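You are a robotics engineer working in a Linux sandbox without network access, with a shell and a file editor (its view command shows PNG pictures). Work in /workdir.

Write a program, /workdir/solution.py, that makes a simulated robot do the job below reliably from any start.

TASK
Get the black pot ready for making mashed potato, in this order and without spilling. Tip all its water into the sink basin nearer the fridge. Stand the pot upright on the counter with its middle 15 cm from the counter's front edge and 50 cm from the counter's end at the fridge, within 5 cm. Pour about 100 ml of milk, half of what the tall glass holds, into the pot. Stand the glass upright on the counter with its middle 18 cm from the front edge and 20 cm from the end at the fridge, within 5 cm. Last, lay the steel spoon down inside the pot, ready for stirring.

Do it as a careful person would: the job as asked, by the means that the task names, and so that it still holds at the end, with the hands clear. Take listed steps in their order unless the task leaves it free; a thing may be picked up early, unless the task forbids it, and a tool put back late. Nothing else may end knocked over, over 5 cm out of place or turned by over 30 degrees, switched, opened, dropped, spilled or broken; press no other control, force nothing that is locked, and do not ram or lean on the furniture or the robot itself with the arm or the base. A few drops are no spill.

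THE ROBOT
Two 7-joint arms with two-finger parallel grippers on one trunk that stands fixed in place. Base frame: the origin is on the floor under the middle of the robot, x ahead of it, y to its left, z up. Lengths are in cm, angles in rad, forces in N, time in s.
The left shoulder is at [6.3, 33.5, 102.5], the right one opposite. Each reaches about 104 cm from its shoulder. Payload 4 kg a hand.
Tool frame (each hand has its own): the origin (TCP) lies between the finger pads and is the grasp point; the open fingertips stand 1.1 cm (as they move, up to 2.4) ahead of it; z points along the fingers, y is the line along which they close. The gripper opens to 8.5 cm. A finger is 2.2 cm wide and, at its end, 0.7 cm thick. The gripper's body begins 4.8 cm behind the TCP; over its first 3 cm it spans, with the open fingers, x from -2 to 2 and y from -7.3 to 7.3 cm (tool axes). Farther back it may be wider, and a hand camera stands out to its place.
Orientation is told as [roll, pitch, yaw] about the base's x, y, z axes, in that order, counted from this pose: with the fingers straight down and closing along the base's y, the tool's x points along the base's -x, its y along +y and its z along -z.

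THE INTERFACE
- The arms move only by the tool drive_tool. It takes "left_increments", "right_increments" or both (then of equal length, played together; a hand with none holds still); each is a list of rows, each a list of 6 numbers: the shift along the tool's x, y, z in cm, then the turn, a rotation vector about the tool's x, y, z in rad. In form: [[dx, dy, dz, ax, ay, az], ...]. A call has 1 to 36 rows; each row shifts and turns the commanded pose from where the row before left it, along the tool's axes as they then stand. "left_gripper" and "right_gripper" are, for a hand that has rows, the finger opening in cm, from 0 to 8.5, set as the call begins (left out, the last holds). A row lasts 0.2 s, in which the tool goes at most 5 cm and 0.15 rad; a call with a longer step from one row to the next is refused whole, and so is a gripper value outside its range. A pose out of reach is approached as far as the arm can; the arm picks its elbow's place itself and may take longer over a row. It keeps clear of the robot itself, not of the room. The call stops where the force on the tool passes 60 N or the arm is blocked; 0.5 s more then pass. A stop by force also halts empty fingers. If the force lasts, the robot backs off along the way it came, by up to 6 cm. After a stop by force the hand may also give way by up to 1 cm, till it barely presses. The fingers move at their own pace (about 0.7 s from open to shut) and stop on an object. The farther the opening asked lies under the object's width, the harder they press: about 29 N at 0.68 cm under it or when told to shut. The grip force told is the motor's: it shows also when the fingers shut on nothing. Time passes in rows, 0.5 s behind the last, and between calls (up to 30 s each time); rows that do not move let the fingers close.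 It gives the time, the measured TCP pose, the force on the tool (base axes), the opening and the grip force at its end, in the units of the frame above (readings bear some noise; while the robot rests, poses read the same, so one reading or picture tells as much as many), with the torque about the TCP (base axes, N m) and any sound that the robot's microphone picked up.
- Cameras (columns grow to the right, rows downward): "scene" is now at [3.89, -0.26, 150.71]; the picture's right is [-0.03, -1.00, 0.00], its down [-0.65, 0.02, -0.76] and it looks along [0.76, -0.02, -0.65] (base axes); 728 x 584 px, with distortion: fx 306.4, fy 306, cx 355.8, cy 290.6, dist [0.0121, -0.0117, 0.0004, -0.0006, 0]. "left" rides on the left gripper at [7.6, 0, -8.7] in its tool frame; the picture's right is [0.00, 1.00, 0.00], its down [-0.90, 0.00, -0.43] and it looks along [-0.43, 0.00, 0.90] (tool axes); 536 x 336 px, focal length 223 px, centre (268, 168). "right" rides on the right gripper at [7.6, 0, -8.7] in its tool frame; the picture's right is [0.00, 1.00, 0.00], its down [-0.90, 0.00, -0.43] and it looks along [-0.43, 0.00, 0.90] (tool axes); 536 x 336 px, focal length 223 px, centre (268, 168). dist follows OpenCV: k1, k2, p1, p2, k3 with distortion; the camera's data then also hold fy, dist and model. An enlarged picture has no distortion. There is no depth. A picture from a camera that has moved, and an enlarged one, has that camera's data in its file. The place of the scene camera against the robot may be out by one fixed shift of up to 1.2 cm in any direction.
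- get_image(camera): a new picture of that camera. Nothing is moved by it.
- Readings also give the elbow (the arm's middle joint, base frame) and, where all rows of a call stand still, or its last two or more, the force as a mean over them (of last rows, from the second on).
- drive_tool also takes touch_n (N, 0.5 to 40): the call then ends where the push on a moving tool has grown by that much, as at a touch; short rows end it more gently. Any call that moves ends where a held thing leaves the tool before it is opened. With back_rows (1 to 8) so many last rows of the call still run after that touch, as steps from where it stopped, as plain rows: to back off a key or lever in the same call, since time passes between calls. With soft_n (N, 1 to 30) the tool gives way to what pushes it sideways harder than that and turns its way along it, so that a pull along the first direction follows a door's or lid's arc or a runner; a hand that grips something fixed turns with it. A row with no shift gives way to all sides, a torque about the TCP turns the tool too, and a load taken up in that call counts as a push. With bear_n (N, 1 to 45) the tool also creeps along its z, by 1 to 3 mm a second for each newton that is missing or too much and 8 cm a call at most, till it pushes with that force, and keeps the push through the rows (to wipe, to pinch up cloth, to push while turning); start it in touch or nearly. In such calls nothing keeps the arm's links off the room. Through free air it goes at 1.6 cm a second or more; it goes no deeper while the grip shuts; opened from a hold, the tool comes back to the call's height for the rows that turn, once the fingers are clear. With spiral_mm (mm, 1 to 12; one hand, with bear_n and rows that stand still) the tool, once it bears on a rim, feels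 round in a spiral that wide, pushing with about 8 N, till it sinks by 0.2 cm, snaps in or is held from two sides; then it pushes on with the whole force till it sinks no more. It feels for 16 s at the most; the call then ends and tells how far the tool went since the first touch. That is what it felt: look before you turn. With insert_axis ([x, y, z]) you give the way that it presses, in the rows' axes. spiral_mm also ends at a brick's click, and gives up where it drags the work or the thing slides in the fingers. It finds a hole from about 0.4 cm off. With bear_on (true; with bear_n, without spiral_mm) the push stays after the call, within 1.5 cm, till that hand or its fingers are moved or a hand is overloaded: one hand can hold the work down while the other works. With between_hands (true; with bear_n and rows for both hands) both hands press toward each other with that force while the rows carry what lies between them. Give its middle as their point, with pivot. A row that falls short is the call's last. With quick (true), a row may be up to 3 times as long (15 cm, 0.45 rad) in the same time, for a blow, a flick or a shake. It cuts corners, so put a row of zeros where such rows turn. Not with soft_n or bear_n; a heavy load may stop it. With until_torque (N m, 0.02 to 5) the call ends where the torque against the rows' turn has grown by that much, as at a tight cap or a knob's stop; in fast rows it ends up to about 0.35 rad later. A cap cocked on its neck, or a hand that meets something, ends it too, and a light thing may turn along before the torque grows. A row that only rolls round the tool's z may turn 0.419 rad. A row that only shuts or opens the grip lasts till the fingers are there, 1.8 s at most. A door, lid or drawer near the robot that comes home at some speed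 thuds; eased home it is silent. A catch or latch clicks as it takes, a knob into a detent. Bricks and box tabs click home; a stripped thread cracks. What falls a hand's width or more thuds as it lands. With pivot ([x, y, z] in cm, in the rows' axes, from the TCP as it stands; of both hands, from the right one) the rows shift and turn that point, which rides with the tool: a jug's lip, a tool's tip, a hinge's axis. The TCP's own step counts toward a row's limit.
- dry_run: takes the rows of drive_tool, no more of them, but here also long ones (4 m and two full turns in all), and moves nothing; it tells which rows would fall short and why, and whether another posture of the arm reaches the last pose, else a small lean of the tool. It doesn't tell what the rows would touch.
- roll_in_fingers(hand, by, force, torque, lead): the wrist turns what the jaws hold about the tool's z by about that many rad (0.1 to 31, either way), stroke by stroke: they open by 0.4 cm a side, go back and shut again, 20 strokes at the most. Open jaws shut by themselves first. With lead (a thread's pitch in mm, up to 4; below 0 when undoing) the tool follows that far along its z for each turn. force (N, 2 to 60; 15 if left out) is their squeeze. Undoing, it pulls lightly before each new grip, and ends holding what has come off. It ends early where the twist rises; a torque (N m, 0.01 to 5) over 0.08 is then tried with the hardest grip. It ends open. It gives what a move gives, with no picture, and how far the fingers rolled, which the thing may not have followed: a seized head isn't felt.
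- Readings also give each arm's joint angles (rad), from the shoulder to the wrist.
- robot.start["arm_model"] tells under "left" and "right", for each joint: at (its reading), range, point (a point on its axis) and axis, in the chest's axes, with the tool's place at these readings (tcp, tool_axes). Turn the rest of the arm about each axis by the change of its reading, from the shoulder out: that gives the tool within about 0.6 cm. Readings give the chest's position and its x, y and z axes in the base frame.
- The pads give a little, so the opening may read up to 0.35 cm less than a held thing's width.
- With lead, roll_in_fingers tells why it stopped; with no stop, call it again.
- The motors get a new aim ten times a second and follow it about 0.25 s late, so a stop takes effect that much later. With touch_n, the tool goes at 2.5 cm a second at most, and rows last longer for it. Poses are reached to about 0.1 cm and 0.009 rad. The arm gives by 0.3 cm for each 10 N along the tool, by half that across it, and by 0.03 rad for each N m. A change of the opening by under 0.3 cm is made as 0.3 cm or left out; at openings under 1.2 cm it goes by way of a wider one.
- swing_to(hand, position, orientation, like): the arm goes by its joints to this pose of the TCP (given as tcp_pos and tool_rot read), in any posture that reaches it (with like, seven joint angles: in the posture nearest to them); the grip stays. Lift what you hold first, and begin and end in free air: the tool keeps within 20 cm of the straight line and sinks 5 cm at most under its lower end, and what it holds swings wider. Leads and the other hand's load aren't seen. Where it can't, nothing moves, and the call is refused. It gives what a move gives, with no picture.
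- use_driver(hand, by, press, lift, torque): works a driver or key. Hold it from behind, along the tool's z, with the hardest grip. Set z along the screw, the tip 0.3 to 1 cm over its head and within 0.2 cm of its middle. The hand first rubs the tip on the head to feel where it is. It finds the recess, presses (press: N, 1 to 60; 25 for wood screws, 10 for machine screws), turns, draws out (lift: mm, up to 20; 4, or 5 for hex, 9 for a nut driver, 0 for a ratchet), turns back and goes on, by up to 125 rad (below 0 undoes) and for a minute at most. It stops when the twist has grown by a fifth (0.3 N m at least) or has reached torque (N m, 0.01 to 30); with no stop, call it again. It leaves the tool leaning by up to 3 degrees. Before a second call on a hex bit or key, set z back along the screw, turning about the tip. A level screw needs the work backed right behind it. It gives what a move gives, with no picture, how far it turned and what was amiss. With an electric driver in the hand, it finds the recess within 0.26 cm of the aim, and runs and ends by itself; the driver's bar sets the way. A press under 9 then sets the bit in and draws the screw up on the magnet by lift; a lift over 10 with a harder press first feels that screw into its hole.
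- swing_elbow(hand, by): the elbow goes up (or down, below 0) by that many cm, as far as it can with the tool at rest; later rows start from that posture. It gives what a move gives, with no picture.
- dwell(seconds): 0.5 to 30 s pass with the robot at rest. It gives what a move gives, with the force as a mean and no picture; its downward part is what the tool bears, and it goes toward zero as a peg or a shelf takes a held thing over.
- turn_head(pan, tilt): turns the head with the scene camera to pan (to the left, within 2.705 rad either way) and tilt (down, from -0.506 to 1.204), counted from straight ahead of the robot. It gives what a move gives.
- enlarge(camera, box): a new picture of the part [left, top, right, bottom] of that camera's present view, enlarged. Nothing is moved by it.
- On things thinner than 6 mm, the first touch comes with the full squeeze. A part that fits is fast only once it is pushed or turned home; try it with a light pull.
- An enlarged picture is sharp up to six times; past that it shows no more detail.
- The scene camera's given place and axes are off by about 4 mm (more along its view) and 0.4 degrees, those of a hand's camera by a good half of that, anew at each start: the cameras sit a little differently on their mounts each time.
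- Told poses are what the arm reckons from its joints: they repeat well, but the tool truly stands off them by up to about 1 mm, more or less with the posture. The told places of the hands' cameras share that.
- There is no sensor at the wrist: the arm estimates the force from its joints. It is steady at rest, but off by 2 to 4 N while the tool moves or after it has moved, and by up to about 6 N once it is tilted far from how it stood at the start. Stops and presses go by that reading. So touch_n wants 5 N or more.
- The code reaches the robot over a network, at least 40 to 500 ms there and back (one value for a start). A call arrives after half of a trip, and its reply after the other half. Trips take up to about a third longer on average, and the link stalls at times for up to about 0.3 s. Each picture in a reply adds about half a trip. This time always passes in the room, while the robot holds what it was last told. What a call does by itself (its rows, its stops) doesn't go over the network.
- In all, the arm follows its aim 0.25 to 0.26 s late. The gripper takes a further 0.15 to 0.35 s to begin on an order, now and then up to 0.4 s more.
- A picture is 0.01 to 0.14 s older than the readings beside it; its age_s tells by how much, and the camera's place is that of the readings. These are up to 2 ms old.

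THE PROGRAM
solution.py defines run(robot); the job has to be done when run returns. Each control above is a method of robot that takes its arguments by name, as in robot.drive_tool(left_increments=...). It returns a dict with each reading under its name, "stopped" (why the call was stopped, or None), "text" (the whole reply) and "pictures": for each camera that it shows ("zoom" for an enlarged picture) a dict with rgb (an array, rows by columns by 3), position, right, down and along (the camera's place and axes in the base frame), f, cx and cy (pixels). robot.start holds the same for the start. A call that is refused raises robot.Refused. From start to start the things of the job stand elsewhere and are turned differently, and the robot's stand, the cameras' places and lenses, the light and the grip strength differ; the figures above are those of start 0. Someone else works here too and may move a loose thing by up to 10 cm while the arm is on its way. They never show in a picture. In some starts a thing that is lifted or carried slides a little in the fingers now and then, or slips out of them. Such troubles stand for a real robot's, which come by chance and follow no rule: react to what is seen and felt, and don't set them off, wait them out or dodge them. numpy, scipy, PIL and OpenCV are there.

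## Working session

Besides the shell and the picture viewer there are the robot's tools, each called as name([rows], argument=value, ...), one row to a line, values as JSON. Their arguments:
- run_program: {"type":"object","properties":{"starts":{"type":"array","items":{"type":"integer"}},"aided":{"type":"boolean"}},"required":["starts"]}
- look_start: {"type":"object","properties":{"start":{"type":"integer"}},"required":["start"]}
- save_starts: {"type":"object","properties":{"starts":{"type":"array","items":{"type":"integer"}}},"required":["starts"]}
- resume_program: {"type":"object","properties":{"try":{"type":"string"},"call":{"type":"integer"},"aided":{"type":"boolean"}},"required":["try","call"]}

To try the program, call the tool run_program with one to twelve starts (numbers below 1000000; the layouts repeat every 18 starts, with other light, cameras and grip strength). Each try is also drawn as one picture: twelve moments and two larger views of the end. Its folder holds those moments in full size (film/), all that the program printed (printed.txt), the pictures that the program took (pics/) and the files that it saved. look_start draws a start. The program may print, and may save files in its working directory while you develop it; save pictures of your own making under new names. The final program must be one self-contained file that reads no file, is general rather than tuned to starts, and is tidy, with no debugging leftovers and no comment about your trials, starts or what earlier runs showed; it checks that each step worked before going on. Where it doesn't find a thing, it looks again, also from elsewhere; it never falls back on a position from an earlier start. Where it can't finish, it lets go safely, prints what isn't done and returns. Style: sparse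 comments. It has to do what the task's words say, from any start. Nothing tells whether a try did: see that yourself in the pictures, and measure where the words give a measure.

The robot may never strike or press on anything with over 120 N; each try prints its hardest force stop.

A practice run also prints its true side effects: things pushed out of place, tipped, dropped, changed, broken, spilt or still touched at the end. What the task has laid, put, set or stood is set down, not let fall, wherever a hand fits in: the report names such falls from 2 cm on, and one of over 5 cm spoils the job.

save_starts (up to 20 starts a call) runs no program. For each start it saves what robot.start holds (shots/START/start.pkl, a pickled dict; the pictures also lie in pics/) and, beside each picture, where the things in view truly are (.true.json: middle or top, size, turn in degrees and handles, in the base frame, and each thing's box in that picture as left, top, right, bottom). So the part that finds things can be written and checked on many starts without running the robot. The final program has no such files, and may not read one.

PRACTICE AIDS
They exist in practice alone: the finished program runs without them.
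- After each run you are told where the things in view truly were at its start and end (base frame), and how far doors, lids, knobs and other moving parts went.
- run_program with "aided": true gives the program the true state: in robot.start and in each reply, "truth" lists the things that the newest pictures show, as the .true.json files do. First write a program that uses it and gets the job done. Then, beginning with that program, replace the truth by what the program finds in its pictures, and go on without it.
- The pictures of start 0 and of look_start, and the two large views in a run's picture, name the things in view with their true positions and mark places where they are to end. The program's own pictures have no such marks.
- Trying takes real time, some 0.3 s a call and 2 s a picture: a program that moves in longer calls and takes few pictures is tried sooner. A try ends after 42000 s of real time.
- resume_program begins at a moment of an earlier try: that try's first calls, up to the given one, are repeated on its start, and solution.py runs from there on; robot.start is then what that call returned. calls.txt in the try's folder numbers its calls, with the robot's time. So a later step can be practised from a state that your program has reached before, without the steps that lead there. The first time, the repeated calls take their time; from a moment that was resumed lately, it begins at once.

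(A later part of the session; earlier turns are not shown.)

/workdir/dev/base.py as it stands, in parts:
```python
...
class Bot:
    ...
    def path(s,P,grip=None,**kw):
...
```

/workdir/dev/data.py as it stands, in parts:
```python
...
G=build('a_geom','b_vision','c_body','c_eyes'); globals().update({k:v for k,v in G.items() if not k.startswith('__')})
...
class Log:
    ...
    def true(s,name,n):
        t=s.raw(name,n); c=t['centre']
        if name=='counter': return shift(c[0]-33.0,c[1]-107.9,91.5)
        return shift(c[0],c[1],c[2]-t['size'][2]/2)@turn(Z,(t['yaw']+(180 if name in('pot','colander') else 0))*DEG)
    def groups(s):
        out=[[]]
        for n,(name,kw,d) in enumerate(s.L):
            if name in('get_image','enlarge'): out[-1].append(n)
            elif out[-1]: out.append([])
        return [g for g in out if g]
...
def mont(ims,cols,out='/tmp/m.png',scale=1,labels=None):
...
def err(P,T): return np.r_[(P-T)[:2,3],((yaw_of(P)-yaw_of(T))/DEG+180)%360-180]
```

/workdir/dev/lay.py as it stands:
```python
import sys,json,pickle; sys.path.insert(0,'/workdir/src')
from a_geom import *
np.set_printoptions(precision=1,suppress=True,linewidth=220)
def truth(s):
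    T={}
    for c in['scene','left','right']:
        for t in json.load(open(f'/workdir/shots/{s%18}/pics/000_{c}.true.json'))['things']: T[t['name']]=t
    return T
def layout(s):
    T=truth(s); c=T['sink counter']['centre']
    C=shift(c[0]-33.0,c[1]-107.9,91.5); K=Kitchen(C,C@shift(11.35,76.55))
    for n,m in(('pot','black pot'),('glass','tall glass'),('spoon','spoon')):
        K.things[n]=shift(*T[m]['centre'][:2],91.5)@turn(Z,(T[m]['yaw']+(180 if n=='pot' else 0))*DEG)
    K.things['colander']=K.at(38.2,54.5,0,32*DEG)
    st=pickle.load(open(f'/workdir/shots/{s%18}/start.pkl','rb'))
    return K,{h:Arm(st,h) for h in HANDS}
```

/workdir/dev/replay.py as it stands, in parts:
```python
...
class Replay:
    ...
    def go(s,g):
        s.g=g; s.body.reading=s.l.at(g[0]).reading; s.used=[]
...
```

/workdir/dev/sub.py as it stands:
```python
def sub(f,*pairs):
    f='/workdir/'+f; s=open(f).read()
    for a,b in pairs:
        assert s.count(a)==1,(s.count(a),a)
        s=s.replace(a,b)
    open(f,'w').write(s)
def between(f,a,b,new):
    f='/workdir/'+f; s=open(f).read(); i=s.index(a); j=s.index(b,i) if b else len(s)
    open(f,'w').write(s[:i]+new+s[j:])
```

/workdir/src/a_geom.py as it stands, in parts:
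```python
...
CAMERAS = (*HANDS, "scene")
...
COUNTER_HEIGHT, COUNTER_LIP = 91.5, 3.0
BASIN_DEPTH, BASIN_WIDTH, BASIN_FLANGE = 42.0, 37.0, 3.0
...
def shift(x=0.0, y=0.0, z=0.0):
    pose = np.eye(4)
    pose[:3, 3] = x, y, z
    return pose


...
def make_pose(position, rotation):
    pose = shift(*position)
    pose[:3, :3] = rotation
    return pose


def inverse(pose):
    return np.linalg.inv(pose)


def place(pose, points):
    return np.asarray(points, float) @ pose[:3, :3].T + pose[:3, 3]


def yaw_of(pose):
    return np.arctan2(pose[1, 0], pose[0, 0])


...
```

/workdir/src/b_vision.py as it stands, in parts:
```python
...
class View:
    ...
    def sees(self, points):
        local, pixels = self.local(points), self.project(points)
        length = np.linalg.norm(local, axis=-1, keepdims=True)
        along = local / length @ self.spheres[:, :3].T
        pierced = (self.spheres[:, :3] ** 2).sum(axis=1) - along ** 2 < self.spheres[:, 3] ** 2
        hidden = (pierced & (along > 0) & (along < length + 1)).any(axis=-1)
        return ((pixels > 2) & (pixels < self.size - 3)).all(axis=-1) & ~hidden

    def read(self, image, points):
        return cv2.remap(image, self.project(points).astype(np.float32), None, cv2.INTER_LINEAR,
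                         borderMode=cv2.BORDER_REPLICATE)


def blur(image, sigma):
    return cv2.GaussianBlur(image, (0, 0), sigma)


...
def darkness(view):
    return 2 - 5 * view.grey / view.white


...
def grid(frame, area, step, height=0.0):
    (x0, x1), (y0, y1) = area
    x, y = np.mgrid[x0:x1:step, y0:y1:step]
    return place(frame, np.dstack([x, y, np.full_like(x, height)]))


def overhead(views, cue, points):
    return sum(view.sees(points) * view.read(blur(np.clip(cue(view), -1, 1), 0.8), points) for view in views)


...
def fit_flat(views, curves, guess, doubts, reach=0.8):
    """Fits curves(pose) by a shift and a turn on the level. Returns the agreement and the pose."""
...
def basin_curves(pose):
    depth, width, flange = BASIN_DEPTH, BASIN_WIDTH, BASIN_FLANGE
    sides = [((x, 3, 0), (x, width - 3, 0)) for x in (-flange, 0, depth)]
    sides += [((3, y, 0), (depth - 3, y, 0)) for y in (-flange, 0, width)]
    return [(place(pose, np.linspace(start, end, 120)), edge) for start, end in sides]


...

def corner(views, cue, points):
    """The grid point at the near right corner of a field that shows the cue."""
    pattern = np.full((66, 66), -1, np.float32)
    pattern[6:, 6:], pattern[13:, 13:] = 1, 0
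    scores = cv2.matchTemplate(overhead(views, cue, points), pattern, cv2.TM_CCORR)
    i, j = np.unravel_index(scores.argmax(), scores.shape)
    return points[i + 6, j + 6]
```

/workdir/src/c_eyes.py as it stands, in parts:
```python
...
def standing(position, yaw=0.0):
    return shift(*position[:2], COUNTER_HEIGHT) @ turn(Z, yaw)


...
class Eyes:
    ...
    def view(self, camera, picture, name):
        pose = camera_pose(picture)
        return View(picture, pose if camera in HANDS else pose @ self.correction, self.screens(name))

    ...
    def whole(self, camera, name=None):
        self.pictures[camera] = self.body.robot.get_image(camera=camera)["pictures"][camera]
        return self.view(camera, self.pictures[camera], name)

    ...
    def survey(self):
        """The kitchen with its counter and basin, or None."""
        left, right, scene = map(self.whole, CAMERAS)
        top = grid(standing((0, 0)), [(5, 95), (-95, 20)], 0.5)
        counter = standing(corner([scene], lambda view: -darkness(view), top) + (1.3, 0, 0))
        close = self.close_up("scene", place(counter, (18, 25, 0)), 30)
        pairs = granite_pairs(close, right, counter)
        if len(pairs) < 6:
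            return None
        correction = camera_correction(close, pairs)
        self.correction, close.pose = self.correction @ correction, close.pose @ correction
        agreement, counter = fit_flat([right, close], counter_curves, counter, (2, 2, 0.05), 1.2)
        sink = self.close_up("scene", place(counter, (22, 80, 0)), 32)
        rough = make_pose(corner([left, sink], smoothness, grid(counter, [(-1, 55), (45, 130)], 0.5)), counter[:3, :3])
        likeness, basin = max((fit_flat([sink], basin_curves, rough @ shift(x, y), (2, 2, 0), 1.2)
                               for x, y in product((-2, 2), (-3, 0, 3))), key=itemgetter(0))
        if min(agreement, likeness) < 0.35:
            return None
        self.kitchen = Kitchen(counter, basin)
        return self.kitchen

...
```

```bash
cd /workdir; sed -n 255,417p runs/010_start37/printed.txt | grep -v "enlarge\|get_image\|NOTE" | cut -c1-135; ls runs/010_start37/film
```

```text
SEEN spoon  3 a 0.76 [ 54.57 -47.12  92.4 ] yaw -150.2 tilt 0.0 moved 0.06 
137 drive_tool t 221.2 rt 1643 7 
      r [53.95, -47.33, 101.94] F [-1.0, 1.1, -0.1] w 2.55 0.1 q [-0.32, 0.59, -0.19, 1.15, 0.22, 1.55, 0.65]
138 drive_tool t 222.8 rt 1646 4 
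      r [54.0, -47.34, 97.98] F [-0.5, 0.9, 0.4] w 2.55 0.1 q [-0.32, 0.61, -0.19, 1.24, 0.22, 1.44, 0.64]
   TRUE spoon [56.3, -42.7, 92.4] -151.0 11
   TRUE spoon [57.2, -39.6, 92.4] -152.0 15
   TRUE spoon [57.2, -39.6, 92.4] -152.0 17
UNSEEN spoon  3 a 0.14 [ 54.86 -46.41  92.4 ] yaw -148.7 tilt 0.0 moved 0.97 
Trouble while trying to lay the spoon in the pot: the spoon is not where it was seen before
142 drive_tool t 226.2 rt 1655 5 
      r [54.0, -47.33, 98.0] F [-0.5, 1.2, 0.6] w 2.55 0.1 q [-0.32, 0.61, -0.19, 1.24, 0.22, 1.44, 0.64]
143 drive_tool t 229.7 rt 1663 14 
      r [49.02, -47.35, 115.0] F [0.0, 1.4, -0.2] w 2.55 0.1 q [-0.34, 0.45, -0.18, 0.96, 0.2, 1.87, 0.73]
144 drive_tool t 233.6 rt 1671 15 
      r [29.99, -37.05, 132.68] F [-0.3, -1.3, 1.4] w 8.51 0.0 q [-0.66, -0.47, 0.28, 1.61, -0.7, 1.65, 1.09]
SEEN pot  3 a 0.65 [49.88 -2.62 96.8 ] yaw 11.7 tilt 0.0 moved 0.01 
UNSEEN spoon  3 a 0.14 [ 54.29 -47.36  92.4 ] yaw -148.8 tilt 0.0 moved 0.55 
SEEN spoon  3 a 0.48 [ 57.16 -39.28  92.4 ] yaw -152.9 tilt 0.0 moved 0.21 
SEEN spoon  3 a 0.49 [ 57.16 -39.31  92.4 ] yaw -153.0 tilt 0.0 moved 0.03 
SEEN glass  3 a 0.84 [ 54.71 -32.35  99.  ] yaw -19.9 tilt 0.0 moved 0.04 level 8.04 202 ml
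ROOM for a hand at the glass 3.5
163 swing_to t 255.5 rt 1737 0 
      l [45.7, 13.43, 126.09] F [-1.3, 1.3, -2.3] w 8.51 0.1 q [1.06, -0.18, -0.05, 2.16, -1.56, -1.07, 1.2]
164 drive_tool t 259.4 rt 1745 12 
      l [47.81, -29.84, 109.65] F [-2.1, 1.3, -3.7] w 8.51 0.0 q [1.25, 0.74, -0.12, 1.43, -1.36, -1.02, 1.0]
SEEN glass  2 a 0.86 [ 54.98 -32.54  99.  ] yaw -20.0 tilt 0.0 moved 0.33 level 8.10 205 ml
167 drive_tool t 262.9 rt 1753 6 
      l [48.06, -29.99, 100.61] F [-0.7, 1.1, -2.2] w 8.51 0.1 q [1.26, 0.88, -0.09, 1.49, -1.24, -1.05, 0.77]
168 drive_tool t 264.5 rt 1756 4 
      l [48.15, -29.97, 95.67] F [-1.3, 1.1, -1.1] w 8.51 0.1 q [1.27, 0.96, -0.08, 1.5, -1.18, -1.07, 0.67]
SEEN glass  3 a 0.86 [ 54.85 -32.51  99.  ] yaw -20.0 tilt 0.0 moved 0.13 level 8.06 203 ml
172 drive_tool t 268.2 rt 1767 1 
      l [47.93, -30.0, 95.59] F [-0.5, 1.4, -0.9] w 8.51 0.0 q [1.27, 0.96, -0.08, 1.5, -1.18, -1.08, 0.66]
173 drive_tool t 272.1 rt 1775 15 
      l [54.65, -32.36, 95.6] F [-2.2, 0.8, -2.1] w 8.51 0.0 q [1.19, 1.03, -0.05, 1.31, -1.18, -0.96, 0.76]
SEEN glass  3 a 0.86 [ 55.02 -32.6   99.  ] yaw -20.0 tilt 0.0 moved 0.19 level 8.02 201 ml
177 drive_tool t 276.3 rt 1787 5 
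      l [54.58, -32.46, 95.59] F [-1.2, 0.6, -2.7] w 6.47 35.5 q [1.19, 1.04, -0.05, 1.31, -1.17, -0.96, 0.76]
   TRUE tall glass [54.7, -32.5, 99.0] -56.0 0
178 drive_tool t 279.7 rt 1795 13 
      l [54.61, -32.47, 108.6] F [-1.1, 2.3, -7.6] w 6.47 35.5 q [1.17, 0.84, -0.09, 1.25, -1.35, -0.9, 1.07]
   TRUE tall glass [54.8, -32.5, 112.0] -56.0 0
ROOM for the glass at its place 1.6
179 drive_tool t 288.0 rt 1819 2 
      l [54.89, -30.82, 108.72] F [-0.6, 1.3, -6.1] w 6.47 35.5 q [1.18, 0.85, -0.09, 1.23, -1.4, -0.97, 1.09]
   TRUE tall glass [55.1, -30.9, 112.1] -51.0 0
180 drive_tool t 291.0 rt 1827 11 
      l [54.85, -30.86, 98.58] F [-1.0, 1.8, -7.0] w 6.47 35.5 q [1.2, 0.99, -0.05, 1.29, -1.28, -1.0, 0.85]
   TRUE tall glass [55.0, -30.9, 102.0] -51.0 0
SEEN glass held 3 a 0.84 [ 55.32 -30.95 102.04] yaw -15.9 tilt 0.6 moved 0.33 level 8.06 203 ml
184 drive_tool t 294.4 rt 1837 3 
      l [54.61, -30.86, 96.79] F [-2.2, 1.4, -6.0] w 6.47 35.6 q [1.21, 1.02, -0.04, 1.3, -1.26, -1.01, 0.82]
   TRUE tall glass [54.8, -31.0, 100.2] -51.0 1
185 drive_tool t 297.9 rt 1844 17 STOP stopped in row 13 (left hand): the force on the tool changed by as much as was asked; the comman
      l [54.6, -30.81, 95.62] F [0.1, 1.8, -3.5] w 6.47 35.7 q [1.21, 1.04, -0.04, 1.3, -1.25, -1.01, 0.79]
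   TRUE tall glass [54.8, -30.9, 99.0] -51.0 0
186 drive_tool t 300.1 rt 1849 5 
      l [54.6, -30.8, 95.61] F [-1.6, 1.1, -1.9] w 8.51 0.0 q [1.21, 1.04, -0.04, 1.3, -1.25, -1.01, 0.79]
   TRUE tall glass [54.8, -30.8, 99.0] -51.0 0
187 drive_tool t 303.9 rt 1855 15 
      l [47.89, -28.83, 109.64] F [-1.3, 0.2, -1.3] w 8.51 0.1 q [1.28, 0.76, -0.09, 1.4, -1.42, -1.08, 1.03]
188 drive_tool t 307.9 rt 1862 12 
      l [45.73, 13.38, 126.06] F [-1.3, 2.1, -1.8] w 8.51 0.2 q [1.05, -0.18, -0.05, 2.16, -1.55, -1.06, 1.19]
189 swing_to t 316.6 rt 1877 0 
      l [33.89, 31.74, 125.72] F [-2.8, 0.5, -2.7] w 8.51 0.2 q [-0.02, -0.47, 0.54, 1.89, -0.7, 1.35, 1.29]
SEEN glass  3 a 0.87 [ 54.78 -30.58  99.  ] yaw -15.9 tilt 0.0 moved 0.46 level 8.04 202 ml
ROOM for the hand at the spoon 1.8
193 drive_tool t 322.9 rt 1891 13 
      r [50.13, -40.26, 110.89] F [-1.0, -0.6, -0.3] w 2.55 0.0 q [-0.64, 0.08, -0.21, 1.71, -0.44, 1.06, 1.07]
SEEN spoon  3 a 0.44 [ 57.15 -39.33  92.4 ] yaw -152.3 tilt 0.0 moved 0.11 
197 drive_tool t 326.6 rt 1899 7 
      r [55.14, -40.39, 101.92] F [-0.1, -1.1, 0.2] w 2.55 0.0 q [-0.58, 0.26, -0.24, 1.79, -0.46, 0.79, 1.12]
198 drive_tool t 328.0 rt 1901 3 
      r [55.13, -40.44, 97.89] F [-0.5, -0.3, 1.6] w 2.55 0.1 q [-0.59, 0.32, -0.26, 1.87, -0.5, 0.67, 1.19]
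SEEN spoon  3 a 0.45 [ 57.26 -39.32  92.4 ] yaw -152.0 tilt 0.0 moved 0.15 
202 drive_tool t 331.1 rt 1908 4 
      r [55.24, -40.38, 94.96] F [-1.6, -0.6, 1.3] w 2.55 0.1 q [-0.6, 0.37, -0.28, 1.91, -0.53, 0.58, 1.25]
203 drive_tool t 334.0 rt 1913 13 STOP stopped in row 10 (right hand): the force on the tool changed by as much as was asked; the comma
      r [55.21, -40.48, 94.1] F [-0.6, -1.1, 0.6] w 2.55 0.0 q [-0.61, 0.38, -0.29, 1.92, -0.54, 0.56, 1.27]
204 drive_tool t 335.0 rt 1914 1 
      r [55.21, -40.43, 94.29] F [0.7, -1.4, 0.2] w 2.55 0.2 q [-0.61, 0.38, -0.29, 1.92, -0.54, 0.56, 1.27]
205 drive_tool t 337.2 rt 1918 5 
      r [55.22, -40.43, 94.28] F [0.7, -1.2, 0.2] w 0.67 35.6 q [-0.61, 0.38, -0.28, 1.92, -0.54, 0.56, 1.27]
   TRUE spoon [57.2, -39.6, 92.4] -150.0 17
206 drive_tool t 341.5 rt 1925 18 
      r [50.24, -40.41, 111.33] F [0.3, -0.2, 0.1] w 0.67 35.9 q [-0.64, 0.08, -0.2, 1.69, -0.44, 1.08, 1.08]
   TRUE spoon [52.2, -39.5, 109.5] -150.0 17
ROOM for the hand over the pot 6.4
207 drive_tool t 346.1 rt 1933 19 
      r [47.9, -3.61, 111.67] F [-0.3, -1.0, 0.0] w 0.67 35.2 q [0.11, 0.17, -0.66, 1.61, 0.3, 0.91, -0.4]
   TRUE spoon [49.8, -2.8, 109.8] -151.0 17
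SEEN pot  3 a 0.70 [50.06 -2.81 96.8 ] yaw 11.8 tilt 0.0 moved 0.28 
211 drive_tool t 355.3 rt 1949 32 STOP stopped in row 32 (right hand): the force on the tool changed by as much as was asked; the comma
      r [47.9, -3.64, 96.34] F [1.9, 0.5, 0.6] w 0.67 35.3 q [0.28, 0.33, -0.51, 1.95, 0.64, 0.48, -0.77]
   TRUE spoon [49.8, -2.8, 94.4] -152.0 17
212 drive_tool t 356.3 rt 1951 1 
      r [47.8, -3.71, 96.53] F [1.3, 0.8, -0.6] w 0.67 35.3 q [0.27, 0.32, -0.51, 1.96, 0.64, 0.48, -0.77]
   TRUE black pot [50.0, -3.0, 96.8] -168.0 0
   TRUE spoon [49.7, -2.9, 94.6] -152.0 17
213 drive_tool t 358.5 rt 1954 5 
      r [47.83, -3.69, 96.54] F [0.0, -0.6, 0.9] w 2.6 0.1 q [0.28, 0.32, -0.5, 1.96, 0.65, 0.47, -0.77]
   TRUE spoon [49.8, -2.7, 92.8] -152.0 17
214 drive_tool t 360.9 rt 1957 8 
      r [47.84, -3.68, 112.52] F [-0.2, -0.8, -0.2] w 2.6 0.1 q [0.11, 0.16, -0.66, 1.59, 0.3, 0.93, -0.4]
215 drive_tool t 365.8 rt 1963 20 
      r [29.94, -37.06, 132.92] F [-0.3, -0.5, -0.1] w 8.48 0.0 q [-0.26, -0.53, 0.37, 1.6, -0.5, 1.5, 0.87]
SEEN pot  3 a 0.66 [49.79 -2.68 96.8 ] yaw 12.0 tilt 0.0 moved 0.32 
SEEN glass  3 a 0.87 [ 54.75 -30.55  99.  ] yaw -15.9 tilt 0.0 moved 0.04 level 8.06 203 ml
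Done.
00_0s.png
01_16s.png
02_39s.png
03_62s.png
04_85s.png
05_106s.png
06_138s.png
07_167s.png
08_208s.png
09_255s.png
10_323s.png
11_369s.png
```

```bash
cd /workdir; cat > /tmp/t.py <<'E'
import sys,time; sys.path.insert(0,'dev')
from replay import *
gp,ff=G['granite_pairs'],G['fit_flat']; out=[]
def a(*x): r=gp(*x); out.append(len(r)); return r
def b(*x): r=ff(*x); out.append(round(r[0],2)); return r
G['granite_pairs']=a; G['fit_flat']=b
for run in sorted(glob.glob('runs/010_*')):
    r=Replay(run[5:]); gs=r.l.groups()
    for g in gs[:2]:
        out.clear(); r.go(g[:5]); K=r.eyes.survey(); T=r.l.true('counter',g[-1])
        print(run,np.array(out),None if K is None else (err(K.counter,T),place(inverse(T),K.basin[:3,3])))
        if K: break
E
python /tmp/t.py
```

```text
runs/010_start25 [35.    0.95  0.13  0.13  0.05  0.86  0.86  0.1 ] (array([-0.28, -0.38, -0.08]), array([10.54, 77.03,  0.  ]))
runs/010_start27 [35.    0.92  0.86  0.86  0.11  0.86  0.86  0.11] (array([ 0.3 , -0.45, -0.12]), array([11.41, 76.27,  0.  ]))
runs/010_start36 [29.    0.93  0.85  0.85  0.1   0.85  0.85  0.1 ] (array([0.14, 0.28, 0.08]), array([11.28, 76.63,  0.  ]))
runs/010_start37 [32.    0.89  0.86  0.86  0.1   0.86  0.86  0.1 ] (array([-0.01,  0.26,  0.05]), array([11.2 , 76.99,  0.  ]))
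runs/010_start38 [35.    0.94  0.86  0.86  0.1   0.86  0.86  0.1 ] (array([0.51, 0.1 , 0.44]), array([11.26, 76.96,  0.  ]))
runs/010_start39 [32.    0.96  0.8   0.8   0.11  0.8   0.8   0.11] (array([ 0.2 ,  0.29, -0.03]), array([11.42, 77.04,  0.  ]))
runs/010_start40 [36.    0.94  0.86  0.86  0.1   0.86  0.86  0.1 ] (array([-0.05, -0.09, -0.3 ]), array([10.98, 76.66,  0.  ]))
runs/010_start41 [35.    0.94  0.06  0.05  0.03  0.09  0.05  0.05] None
runs/010_start41 [29.    0.98  0.86  0.86  0.1   0.86  0.86  0.1 ] (array([0.06, 0.29, 0.17]), array([11.94, 76.93,  0.  ]))
runs/010_start42 [29.    0.93  0.11  0.12  0.06  0.12  0.12  0.06] None
runs/010_start42 [27.    0.92  0.86  0.86  0.1   0.86  0.86  0.1 ] (array([-0.16, -0.15,  0.04]), array([11.7 , 76.18,  0.  ]))
runs/010_start44 [36.    0.96  0.86  0.86  0.1   0.86  0.86  0.1 ] (array([ 0.57,  0.02, -0.15]), array([12.18, 76.38,  0.  ]))
runs/010_start50 [33.    0.93  0.87  0.86  0.1   0.87  0.87  0.1 ] (array([ 0.36, -0.15, -0.09]), array([12.21, 76.35,  0.  ]))
runs/010_start51 [33.    0.95  0.83  0.82  0.1   0.82  0.83  0.1 ] (array([ 0.5 , -0.21,  0.05]), array([11.61, 76.98,  0.  ]))
```

```bash
cd /workdir; cat > /tmp/t.py <<'E'
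import sys,time; sys.path.insert(0,'dev')
from replay import *
c=G['corner']; out=[]; ims=[]
def a(views,cue,points):
    r=c(views,cue,points)
    if cue is smoothness: out.append((r,overhead(views,cue,points),views,points))
    return r
G['corner']=a
for run in sorted(glob.glob('runs/010_*')+glob.glob('runs/009_*')):
    r=Replay(run[5:]); g=r.l.groups()[0]
    out.clear(); r.go(g[:5]); K=r.eyes.survey(); T=r.l.true('counter',g[-1])
    print(run,K is not None,place(inverse(T),out[0][0]))
    if run[-2:] in('41','42','36'):
        _,o,vs,p=out[0]; ims+=[np.dstack([o*60+128]*3)[::-1,::-1]]+[(v.read(v.rgb,p)*v.sees(p)[...,None])[::-1,::-1] for v in vs]
mont(ims,3,scale=2.2)
E
python /tmp/t.py
```

```text
runs/009_start18 True [13.48 79.81  0.  ]
runs/009_start19 True [13.   79.35  0.  ]
runs/009_start20 True [13.5  79.39  0.  ]
runs/009_start21 True [ 9.19 79.06  0.  ]
runs/009_start22 True [ 9.21 79.97  0.  ]
runs/009_start23 True [13.38 78.73  0.  ]
runs/009_start24 True [13.39 79.41  0.  ]
runs/009_start26 True [ 8.73 74.11  0.  ]
runs/009_start30 True [13.26 79.59  0.  ]
runs/009_start32 True [ 9.16 79.67  0.  ]
runs/009_start33 True [ 9.05 79.48  0.  ]
runs/009_start34 True [13.5  79.79  0.  ]
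runs/010_start25 True [ 8.84 80.11  0.  ]
runs/010_start27 True [12.97 79.02  0.  ]
runs/010_start36 True [13.03 79.3   0.  ]
runs/010_start37 True [12.91 79.77  0.  ]
runs/010_start38 True [13.4  79.71  0.  ]
runs/010_start39 True [ 9.25 79.28  0.  ]
runs/010_start40 True [ 9.37 79.36  0.  ]
runs/010_start41 False [ 9.54 48.28  0.  ]
runs/010_start42 False [ 2.14 78.74  0.  ]
runs/010_start44 True [13.28 78.99  0.  ]
runs/010_start50 True [13.49 78.83  0.  ]
runs/010_start51 True [ 9.43 78.8   0.  ]
```

View /tmp/m.png

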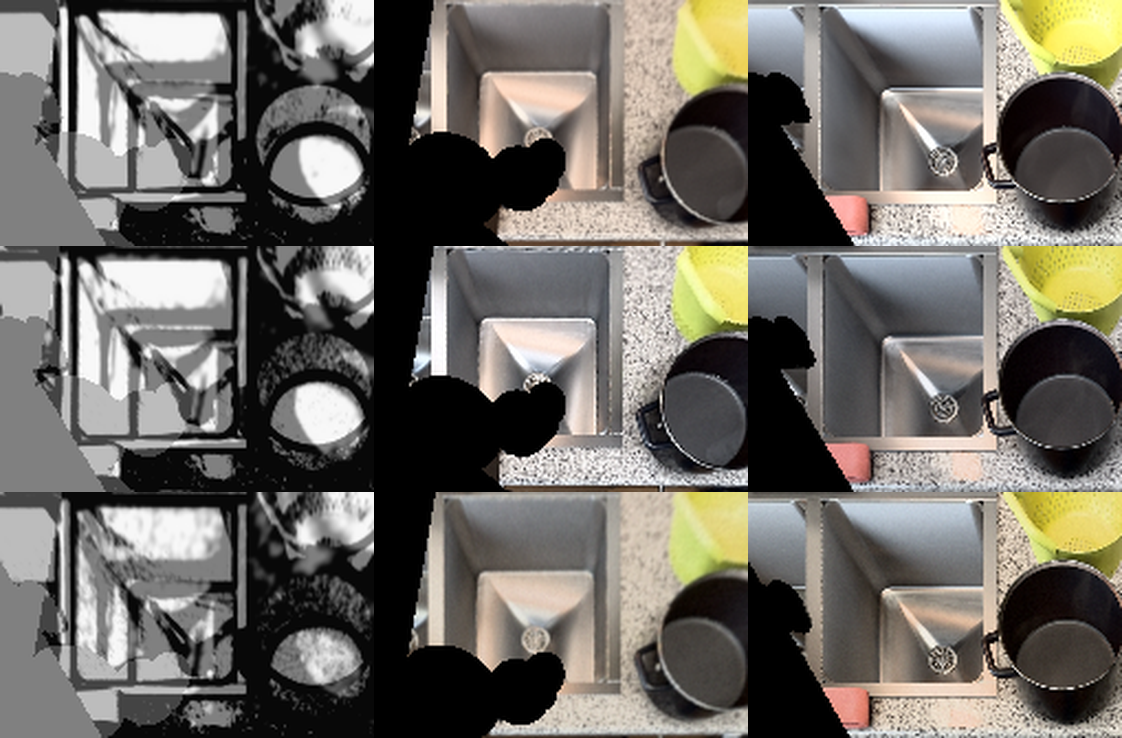

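```bash
cd /workdir; cat > /tmp/a.py <<'E'
import sys; sys.path.insert(0,'dev')
from sub import *
between('src/b_vision.py','def corner(',None,'''def best_place(plan, pattern, points):
    """The grid point under the pattern's corner, six cells in, where the pattern suits the plan best."""
    scores = cv2.matchTemplate(plan.astype(np.float32), pattern.astype(np.float32), cv2.TM_CCORR)
    i, j = np.unravel_index(scores.argmax(), scores.shape)
    return points[i + 6, j + 6]


def counter_corner(view):
    """Roughly, the near right corner of the bright top."""
    points = grid(shift(z=COUNTER_HEIGHT), [(5, 95), (-95, 20)], 0.5)
    pattern = np.ones((66, 66))
    pattern[6:, 6:], pattern[13:, 13:] = -1, 0
    return best_place(overhead([view], darkness, points), pattern, points) + (1.3, 0, 0)


def basin_corner(view, counter):
    """Roughly, the near right corner of the first basin from the fridge, by its straight edges."""
    points = grid(counter, [(-1, 66), (30, 135)], 0.5)
    straight = sum(np.abs(ndimage.uniform_filter1d(steps, 15, axis)) / (ndimage.uniform_filter1d(abs(steps), 15, axis) + 5)
                   for axis, steps in zip((1, 0), np.gradient(view.read(blur(view.grey, 0.8), points))))
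    pattern = np.zeros((round(2 * BASIN_DEPTH) + 7, round(2 * BASIN_WIDTH) + 7))
    for side, _ in basin_curves(shift(3, 3)):
        pattern[tuple(np.rint(2 * side.T[:2]).astype(int))] = 1
    return best_place(straight ** 2 * view.sees(points), pattern, points)
''')
sub('src/c_eyes.py',
('''        left, right, scene = map(self.whole, CAMERAS)
        top = grid(standing((0, 0)), [(5, 95), (-95, 20)], 0.5)
        counter = standing(corner([scene], lambda view: -darkness(view), top) + (1.3, 0, 0))
''','''        right = self.whole("right")
        counter = standing(counter_corner(self.whole("scene")))
'''),
('''        rough = make_pose(corner([left, sink], smoothness, grid(counter, [(-1, 55), (45, 130)], 0.5)), counter[:3, :3])
        likeness, basin = max((fit_flat([sink], basin_curves, rough @ shift(x, y), (2, 2, 0), 1.2)
                               for x, y in product((-2, 2), (-3, 0, 3))), key=itemgetter(0))
''','''        basin = standing(basin_corner(sink, counter), yaw_of(counter))
        likeness, basin = fit_flat([sink], basin_curves, basin, (2, 2, 0), 1.2)
'''))
E
python /tmp/a.py; cat > /tmp/t.py <<'E'
import sys,time; sys.path.insert(0,'dev')
from replay import *
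gp,ff,bp=G['granite_pairs'],G['fit_flat'],G['best_place']; out=[]
def a(*x): r=gp(*x); out.append(len(r)); return r
def b(*x): r=ff(*x); out.append(round(r[0],2)); return r
def c(plan,pat,pts):
    s=cv2.matchTemplate(plan.astype(np.float32), pat.astype(np.float32), cv2.TM_CCORR); m=s.max(); i,j=np.unravel_index(s.argmax(), s.shape); s[max(i-4,0):i+5,max(j-4,0):j+5]=0
    out.append(s.max()/m); return bp(plan,pat,pts)
G['granite_pairs']=a; G['fit_flat']=b; G['best_place']=c
for run in sorted(glob.glob('runs/010_*')+glob.glob('runs/009_*')+glob.glob('runs/008_*')):
    r=Replay(run[5:]); g=r.l.groups()[0]
    out.clear(); r.go(g[:5]); K=r.eyes.survey(); T=r.l.true('counter',g[-1])
    print(run[5:],np.array(out),*(['NONE'] if K is None else (err(K.counter,T),place(inverse(T),K.basin[:3,3])[:2])))
E
python /tmp/t.py
```

```text
008_start10 [ 0.67 30.    0.94  0.89  0.85] [ 0.08  0.36 -0.04] [11.42 76.59]
008_start11 [ 0.72 32.    0.85  0.86  0.86] [-0.18 -0.31 -0.37] [11.39 77.17]
008_start12 [ 0.71 28.    0.93  0.89  0.89] [0.01 0.22 0.16] [11.02 76.46]
008_start13 [ 0.7  34.    0.94  0.87  0.9 ] [-0.14 -0.39 -0.2 ] [11.04 76.59]
008_start14 [ 0.68 30.    0.92  0.87  0.88] [ 0.12 -0.16  0.17] [11.47 76.67]
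008_start15 [ 0.68 33.    0.95  0.92  0.84] [-0.01 -0.2  -0.04] [11.6  76.02]
008_start16 [ 0.87 35.    0.94  0.87  0.88] [ 0.07  0.22 -0.15] [11.5  76.75]
008_start17 [ 0.71 30.    0.91  0.88  0.86] [0.03 0.27 0.  ] [11.55 76.48]
008_start6 [ 0.65 29.    0.93  0.86  0.84] [-0.   -0.51 -0.02] [11.22 76.36]
008_start7 [ 0.69 35.    0.94  0.87  0.9 ] [-0.14  0.18 -0.03] [10.86 76.89]
008_start8 [ 0.68 31.    0.95  0.86  0.87] [ 0.29 -0.35  0.13] [11.33 76.81]
008_start9 [ 0.72 31.    0.93  0.87  0.88] [ 0.09 -0.31  0.04] [11.53 76.11]
009_start18 [ 0.7  33.    0.93  0.87  0.86] [ 0.58 -0.2   0.07] [11.43 76.78]
009_start19 [ 0.75 32.    0.9   0.85  0.85] [-0.01 -0.65 -0.01] [11.26 76.54]
009_start20 [ 0.65 34.    0.96  0.83  0.85] [ 0.16 -0.06 -0.24] [11.48 76.77]
009_start21 [ 0.66 32.    0.94  0.86  0.81] [ 0.16  0.06 -0.02] [11.46 76.63]
009_start22 [ 0.69 33.    0.94  0.87  0.84] [-0.13  0.01 -0.24] [11.23 76.89]
009_start23 [ 0.78 32.    0.93  0.88  0.84] [ 0.19  0.26 -0.14] [11.82 76.31]
009_start24 [ 0.69 34.    0.94  0.88  0.85] [-0.03 -0.11  0.06] [11.54 76.76]
009_start26 [ 0.68 35.    0.94  0.84  0.85] [ 0.79 -0.4   0.05] [12.   76.41]
009_start30 [ 0.71 31.    0.94  0.87  0.84] [-0.17  0.16 -0.31] [11.27 76.7 ]
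009_start32 [ 0.7  33.    0.93  0.92  0.86] [0.52 0.13 0.26] [11.53 76.95]
009_start33 [ 0.68 32.    0.94  0.93  0.8 ] [0.2  0.46 0.11] [11.33 77.21]
009_start34 [ 0.87 33.    0.92  0.85  0.87] [ 0.35 -0.19 -0.11] [11.53 77.14]
010_start25 [ 0.64 35.    0.95  0.85  0.86] [-0.28 -0.38 -0.08] [10.57 77.06]
010_start27 [ 0.72 35.    0.92  0.84  0.86] [ 0.3  -0.45 -0.12] [11.47 76.3 ]
010_start36 [ 0.67 29.    0.93  0.89  0.85] [0.14 0.28 0.08] [11.31 76.66]
010_start37 [ 0.73 32.    0.89  0.9   0.86] [-0.01  0.26  0.05] [11.23 77.03]
010_start38 [ 0.69 35.    0.94  0.88  0.86] [0.51 0.1  0.44] [11.26 76.99]
010_start39 [ 0.66 32.    0.96  0.88  0.8 ] [ 0.2   0.29 -0.03] [11.46 76.87]
010_start40 [ 0.7  36.    0.94  0.87  0.86] [-0.05 -0.09 -0.3 ] [11.25 76.7 ]
010_start41 [ 0.78 35.    0.94  0.89  0.85] [0.2  0.25 0.19] [11.65 76.77]
010_start42 [ 0.66 29.    0.93  0.9   0.86] [ 0.27 -0.26  0.09] [11.63 76.16]
010_start44 [ 0.7  36.    0.96  0.91  0.86] [ 0.57  0.02 -0.15] [11.95 76.4 ]
010_start50 [ 0.65 33.    0.93  0.91  0.87] [ 0.36 -0.15 -0.09] [11.99 76.38]
010_start51 [ 0.69 33.    0.95  0.87  0.83] [ 0.5  -0.21  0.05] [11.64 76.85]
```

```bash
cd /workdir; cat > /tmp/t.py <<'E'
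import sys,time; sys.path.insert(0,'dev')
from replay import *
bp=G['best_place']; out=[]; ims=[]
def c(plan,pat,pts):
    if pat.shape[0]==66: return bp(plan,pat,pts)
    s=cv2.matchTemplate(plan.astype(np.float32), pat.astype(np.float32), cv2.TM_CCORR); m=s.max(); i,j=np.unravel_index(s.argmax(), s.shape); s[max(i-4,0):i+5,max(j-4,0):j+5]=0
    k,l=np.unravel_index(s.argmax(), s.shape); out.append((round(float(s.max()/m),2),(k-i)/2,(l-j)/2)); return pts[k+6,l+6]
G['best_place']=c
for run in ['008_start15','009_start32','009_start33','010_start44','010_start50','010_start27']:
    r=Replay(run); g=r.l.groups()[0]
    out.clear(); r.go(g[:5]); K=r.eyes.survey(); T=r.l.true('counter',g[-1])
    print(run,np.array(out),*(['NONE'] if K is None else (place(inverse(T),K.basin[:3,3])[:2],)))
E
python /tmp/t.py
```

```text
008_start15 [[ 0.92  0.   -3.  ]] [11.6  75.83]
009_start32 [[0.92 3.   0.  ]] [11.73 76.95]
009_start33 [[ 0.93 -4.    0.  ]] [11.07 77.19]
010_start44 [[ 0.91 -2.5   0.  ]] [11.8  76.39]
010_start50 [[0.91 3.   0.  ]] [12.18 76.39]
010_start27 [[ 0.84 -3.    0.  ]] [11.29 76.3 ]
```

```bash
cd /workdir; cat dev/fake.py; grep -n "basin_corner\|counter_corner" src/*.py
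```

```text
"""Kinematic stand-in for the robot, with truth only."""
import sys,pickle,io,contextlib; sys.path.insert(0,'/workdir/dev'); sys.path.insert(0,'/workdir')
import lay
import types,time
S=types.ModuleType('S')
for p in('a_geom','b_vision','c_body','c_eyes','d_plan','e_job'): exec(compile(open(f'/workdir/src/{p}.py').read(),f'/workdir/src/{p}.py','exec'),S.__dict__)
globals().update({k:v for k,v in S.__dict__.items() if not k.startswith('__')})
class Eyes:
    def __init__(s,body): s.f=body.robot; s.level=8.0
    def survey(s): s.kitchen=Kitchen(s.f.K.counter,s.f.K.basin); return s.kitchen
    def find(s,name): P=s.f.K.things[name]; s.kitchen.things[name]=P=standing(P[:3,3],yaw_of(P)); return P
    def inspect(s,name,guess,held=False):
        if s.f.poured: s.level=5.3
        if s.f.mv and s.f.mv[0]==name: s.f.nudge()
        P=guess if held else make_pose(s.find(name)[:3,3],guess[:3,:3]); s.kitchen.things[name]=P; return P
S.Eyes=Eyes
def roomy(choice,what,plain=S.roomy):
    print(''.join(w[0] for w in what.split() if w not in('for','the')),'%.1f'%choice[0],'(%.0fs)'%(time.process_time()-Fake.cpu)); return plain(choice,what)
S.roomy=roomy
class Fake:
    class Refused(Exception): pass
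    def __init__(s,n):
        s.start=pickle.load(open(f'/workdir/shots/{n}/start.pkl','rb')); s.K,s.A=lay.layout(n); s.T=lay.truth(n)
        s.q={h:s.A[h].home.copy() for h in HANDS}; s.cmd={h:s.A[h].forward(s.q[h])[0] for h in HANDS}; s.w=dict.fromkeys(HANDS,8.5); s.held={}; s.t=0; s.poured=False; s.worst=[]; s.n=0
        s.start['truth']=s.truth()
    def nudge(s):
        name,*a=s.mv; s.mv=None; K=s.K; P=K.things[name]
        if len(a)>1: K.things[name]=shift(float(a[0]),float(a[1]))@P@turn(Z,float((a+[0])[2])*DEG); return
        rng=np.random.default_rng(int(a[0])); sp={'pot':POT_OUTLINE,'glass':BULK['glass'],'spoon':np.array([[x,0,1,r] for x,_,r,_,_ in SHAPES['spoon']])}[name]
        while True:
            d=rng.uniform(4,10)*turn(Z,rng.uniform(0,7))[:2,0]; Q=shift(*d)@P@turn(Z,rng.uniform(-.3,.3)); x,y=K.spot(Q)
            if K.clearance(moved(Q,sp),**{name:None})>1 and x>dict(pot=9,glass=4,spoon=4)[name] and 3<y<65 and (name!='spoon' or place(inverse(K.counter)@Q,sp[:,:3])[:,:2].min()>0): break
        print(d,K.spot(Q),int(yaw_of(Q)/DEG)); K.things[name]=Q
    def truth(s):
        out=[s.T['sink counter']]
        for n,m in(('pot','black pot'),('glass','tall glass'),('spoon','spoon')):
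            P=s.K.things[n]; out.append(dict(name=m,centre=P[:3,3].tolist(),yaw=yaw_of(P)/DEG-(180 if n=='pot' else 0),foot_top_z=[P[2,3],0]))
        return out
    def reply(s,stop=None,cam=None):
        d={'t':s.t,'stopped':stop,'text':'','truth':s.truth()}; s.n+=1; Fake.cpu=time.process_time(); s.poured|=s.K.things['glass'][2,2]<.3
        for h in HANDS:
            P,pts,_=s.A[h].forward(s.q[h]); d[h+'_tcp_pos']=P[:3,3]; d[h+'_tool_rot']=Rotation.from_matrix(P[:3,:3]@np.diag([-1,1,-1])).as_euler('xyz'); d[h+'_joint angles']=s.q[h]; d[h+'_gripper_width']=s.w[h]; d[h+'_elbow']=pts[3]
        if cam: d['pictures']={cam:s.start['pictures'][cam]}
        return d
    def get_image(s,camera): return s.reply(cam=camera)
    def enlarge(s,**k): return s.reply()
    def turn_head(s,**k): return s.reply()
    def dwell(s,**k): return s.reply()
    def swing_to(s,hand,position,orientation,like):
        print(' sw',hand[0],np.abs(s.q[hand]-like).max()); s.q[hand]=np.array(like); s.cmd[hand]=s.A[hand].forward(s.q[hand])[0]; return s.reply()
    def swing_elbow(s,hand,by):
        a=s.A[hand]
        for i in range(60):
            q=s.q[hand].copy(); q[2]-=np.clip(q[2],-.1,.1); s.q[hand]=a.track(s.cmd[hand],q)
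        return s.reply()
    def drive_tool(s,**k):
        stop=None
        if k.get('touch_n'):
            h=[h for h in HANDS if h+'_increments' in k][0]; P=s.cmd[h]
            for i,r in enumerate(k[h+'_increments']):
                P=P@from_twist(np.array(r))
                if (h in s.held and (P@s.held[h][1])[2,3]<91.5) or (h not in s.held and P[2,3]<93.95):
                    stop='as much as was asked'; k={a:(b[:i+1] if 'incr' in a else b) for a,b in k.items()}; break
        for h in HANDS:
            g=k.get(h+'_gripper')
            if g is not None:
                s.held.pop(h,None); s.w[h]=g
                if g==0:
                    p=s.cmd[h][:3,3]; T=s.K.things
                    n='pot' if abs(p[2]-100.3)<1 else 'glass' if abs(s.cmd[h][2,2])<.5 else 'spoon'
                    s.held[h]=(n,inverse(s.cmd[h])@T[n]); s.w[h]=dict(pot=1.46,glass=6.1,spoon=.6)[n]
            for r in k.get(h+'_increments',[]):
                r=np.array(r); assert np.linalg.norm(r[:3])<=5 and np.linalg.norm(r[3:])<=.15,(s.n,r)
                s.cmd[h]=s.cmd[h]@from_twist(r); q=s.A[h].track(s.cmd[h],s.q[h])
                if q is None: print('   UNREACHED',s.n,h); continue
                s.q[h]=q
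                if h in s.held: s.K.things[s.held[h][0]]=s.cmd[h]@s.held[h][1]
                s.worst.append((s.K.clearance(s.A[h].spheres(q)),s.n,h,s.A[h].slack(q)))
        return s.reply(stop)
if __name__=='__main__':
  for arg in sys.argv[1:]:
    n,*mv=arg.split(':'); print('== layout',arg); f=Fake(int(n))
    f.mv=mv; S.ATTEMPTS=2
    try: S.run(f)
    except Trouble as e: print('TROUBLE',f.n,e)
    print('arm %.1f'%min(f.worst)[0],'slack %.2f'%min(w[3] for w in f.worst),f.K.spot(f.K.things['pot']),f.K.spot(f.K.things['glass']))
src/b_vision.py:267:def counter_corner(view):
src/b_vision.py:275:def basin_corner(view, counter):
src/c_eyes.py:98:        counter = standing(counter_corner(self.whole("scene")))
src/c_eyes.py:107:        basin = standing(basin_corner(sink, counter), yaw_of(counter))
```

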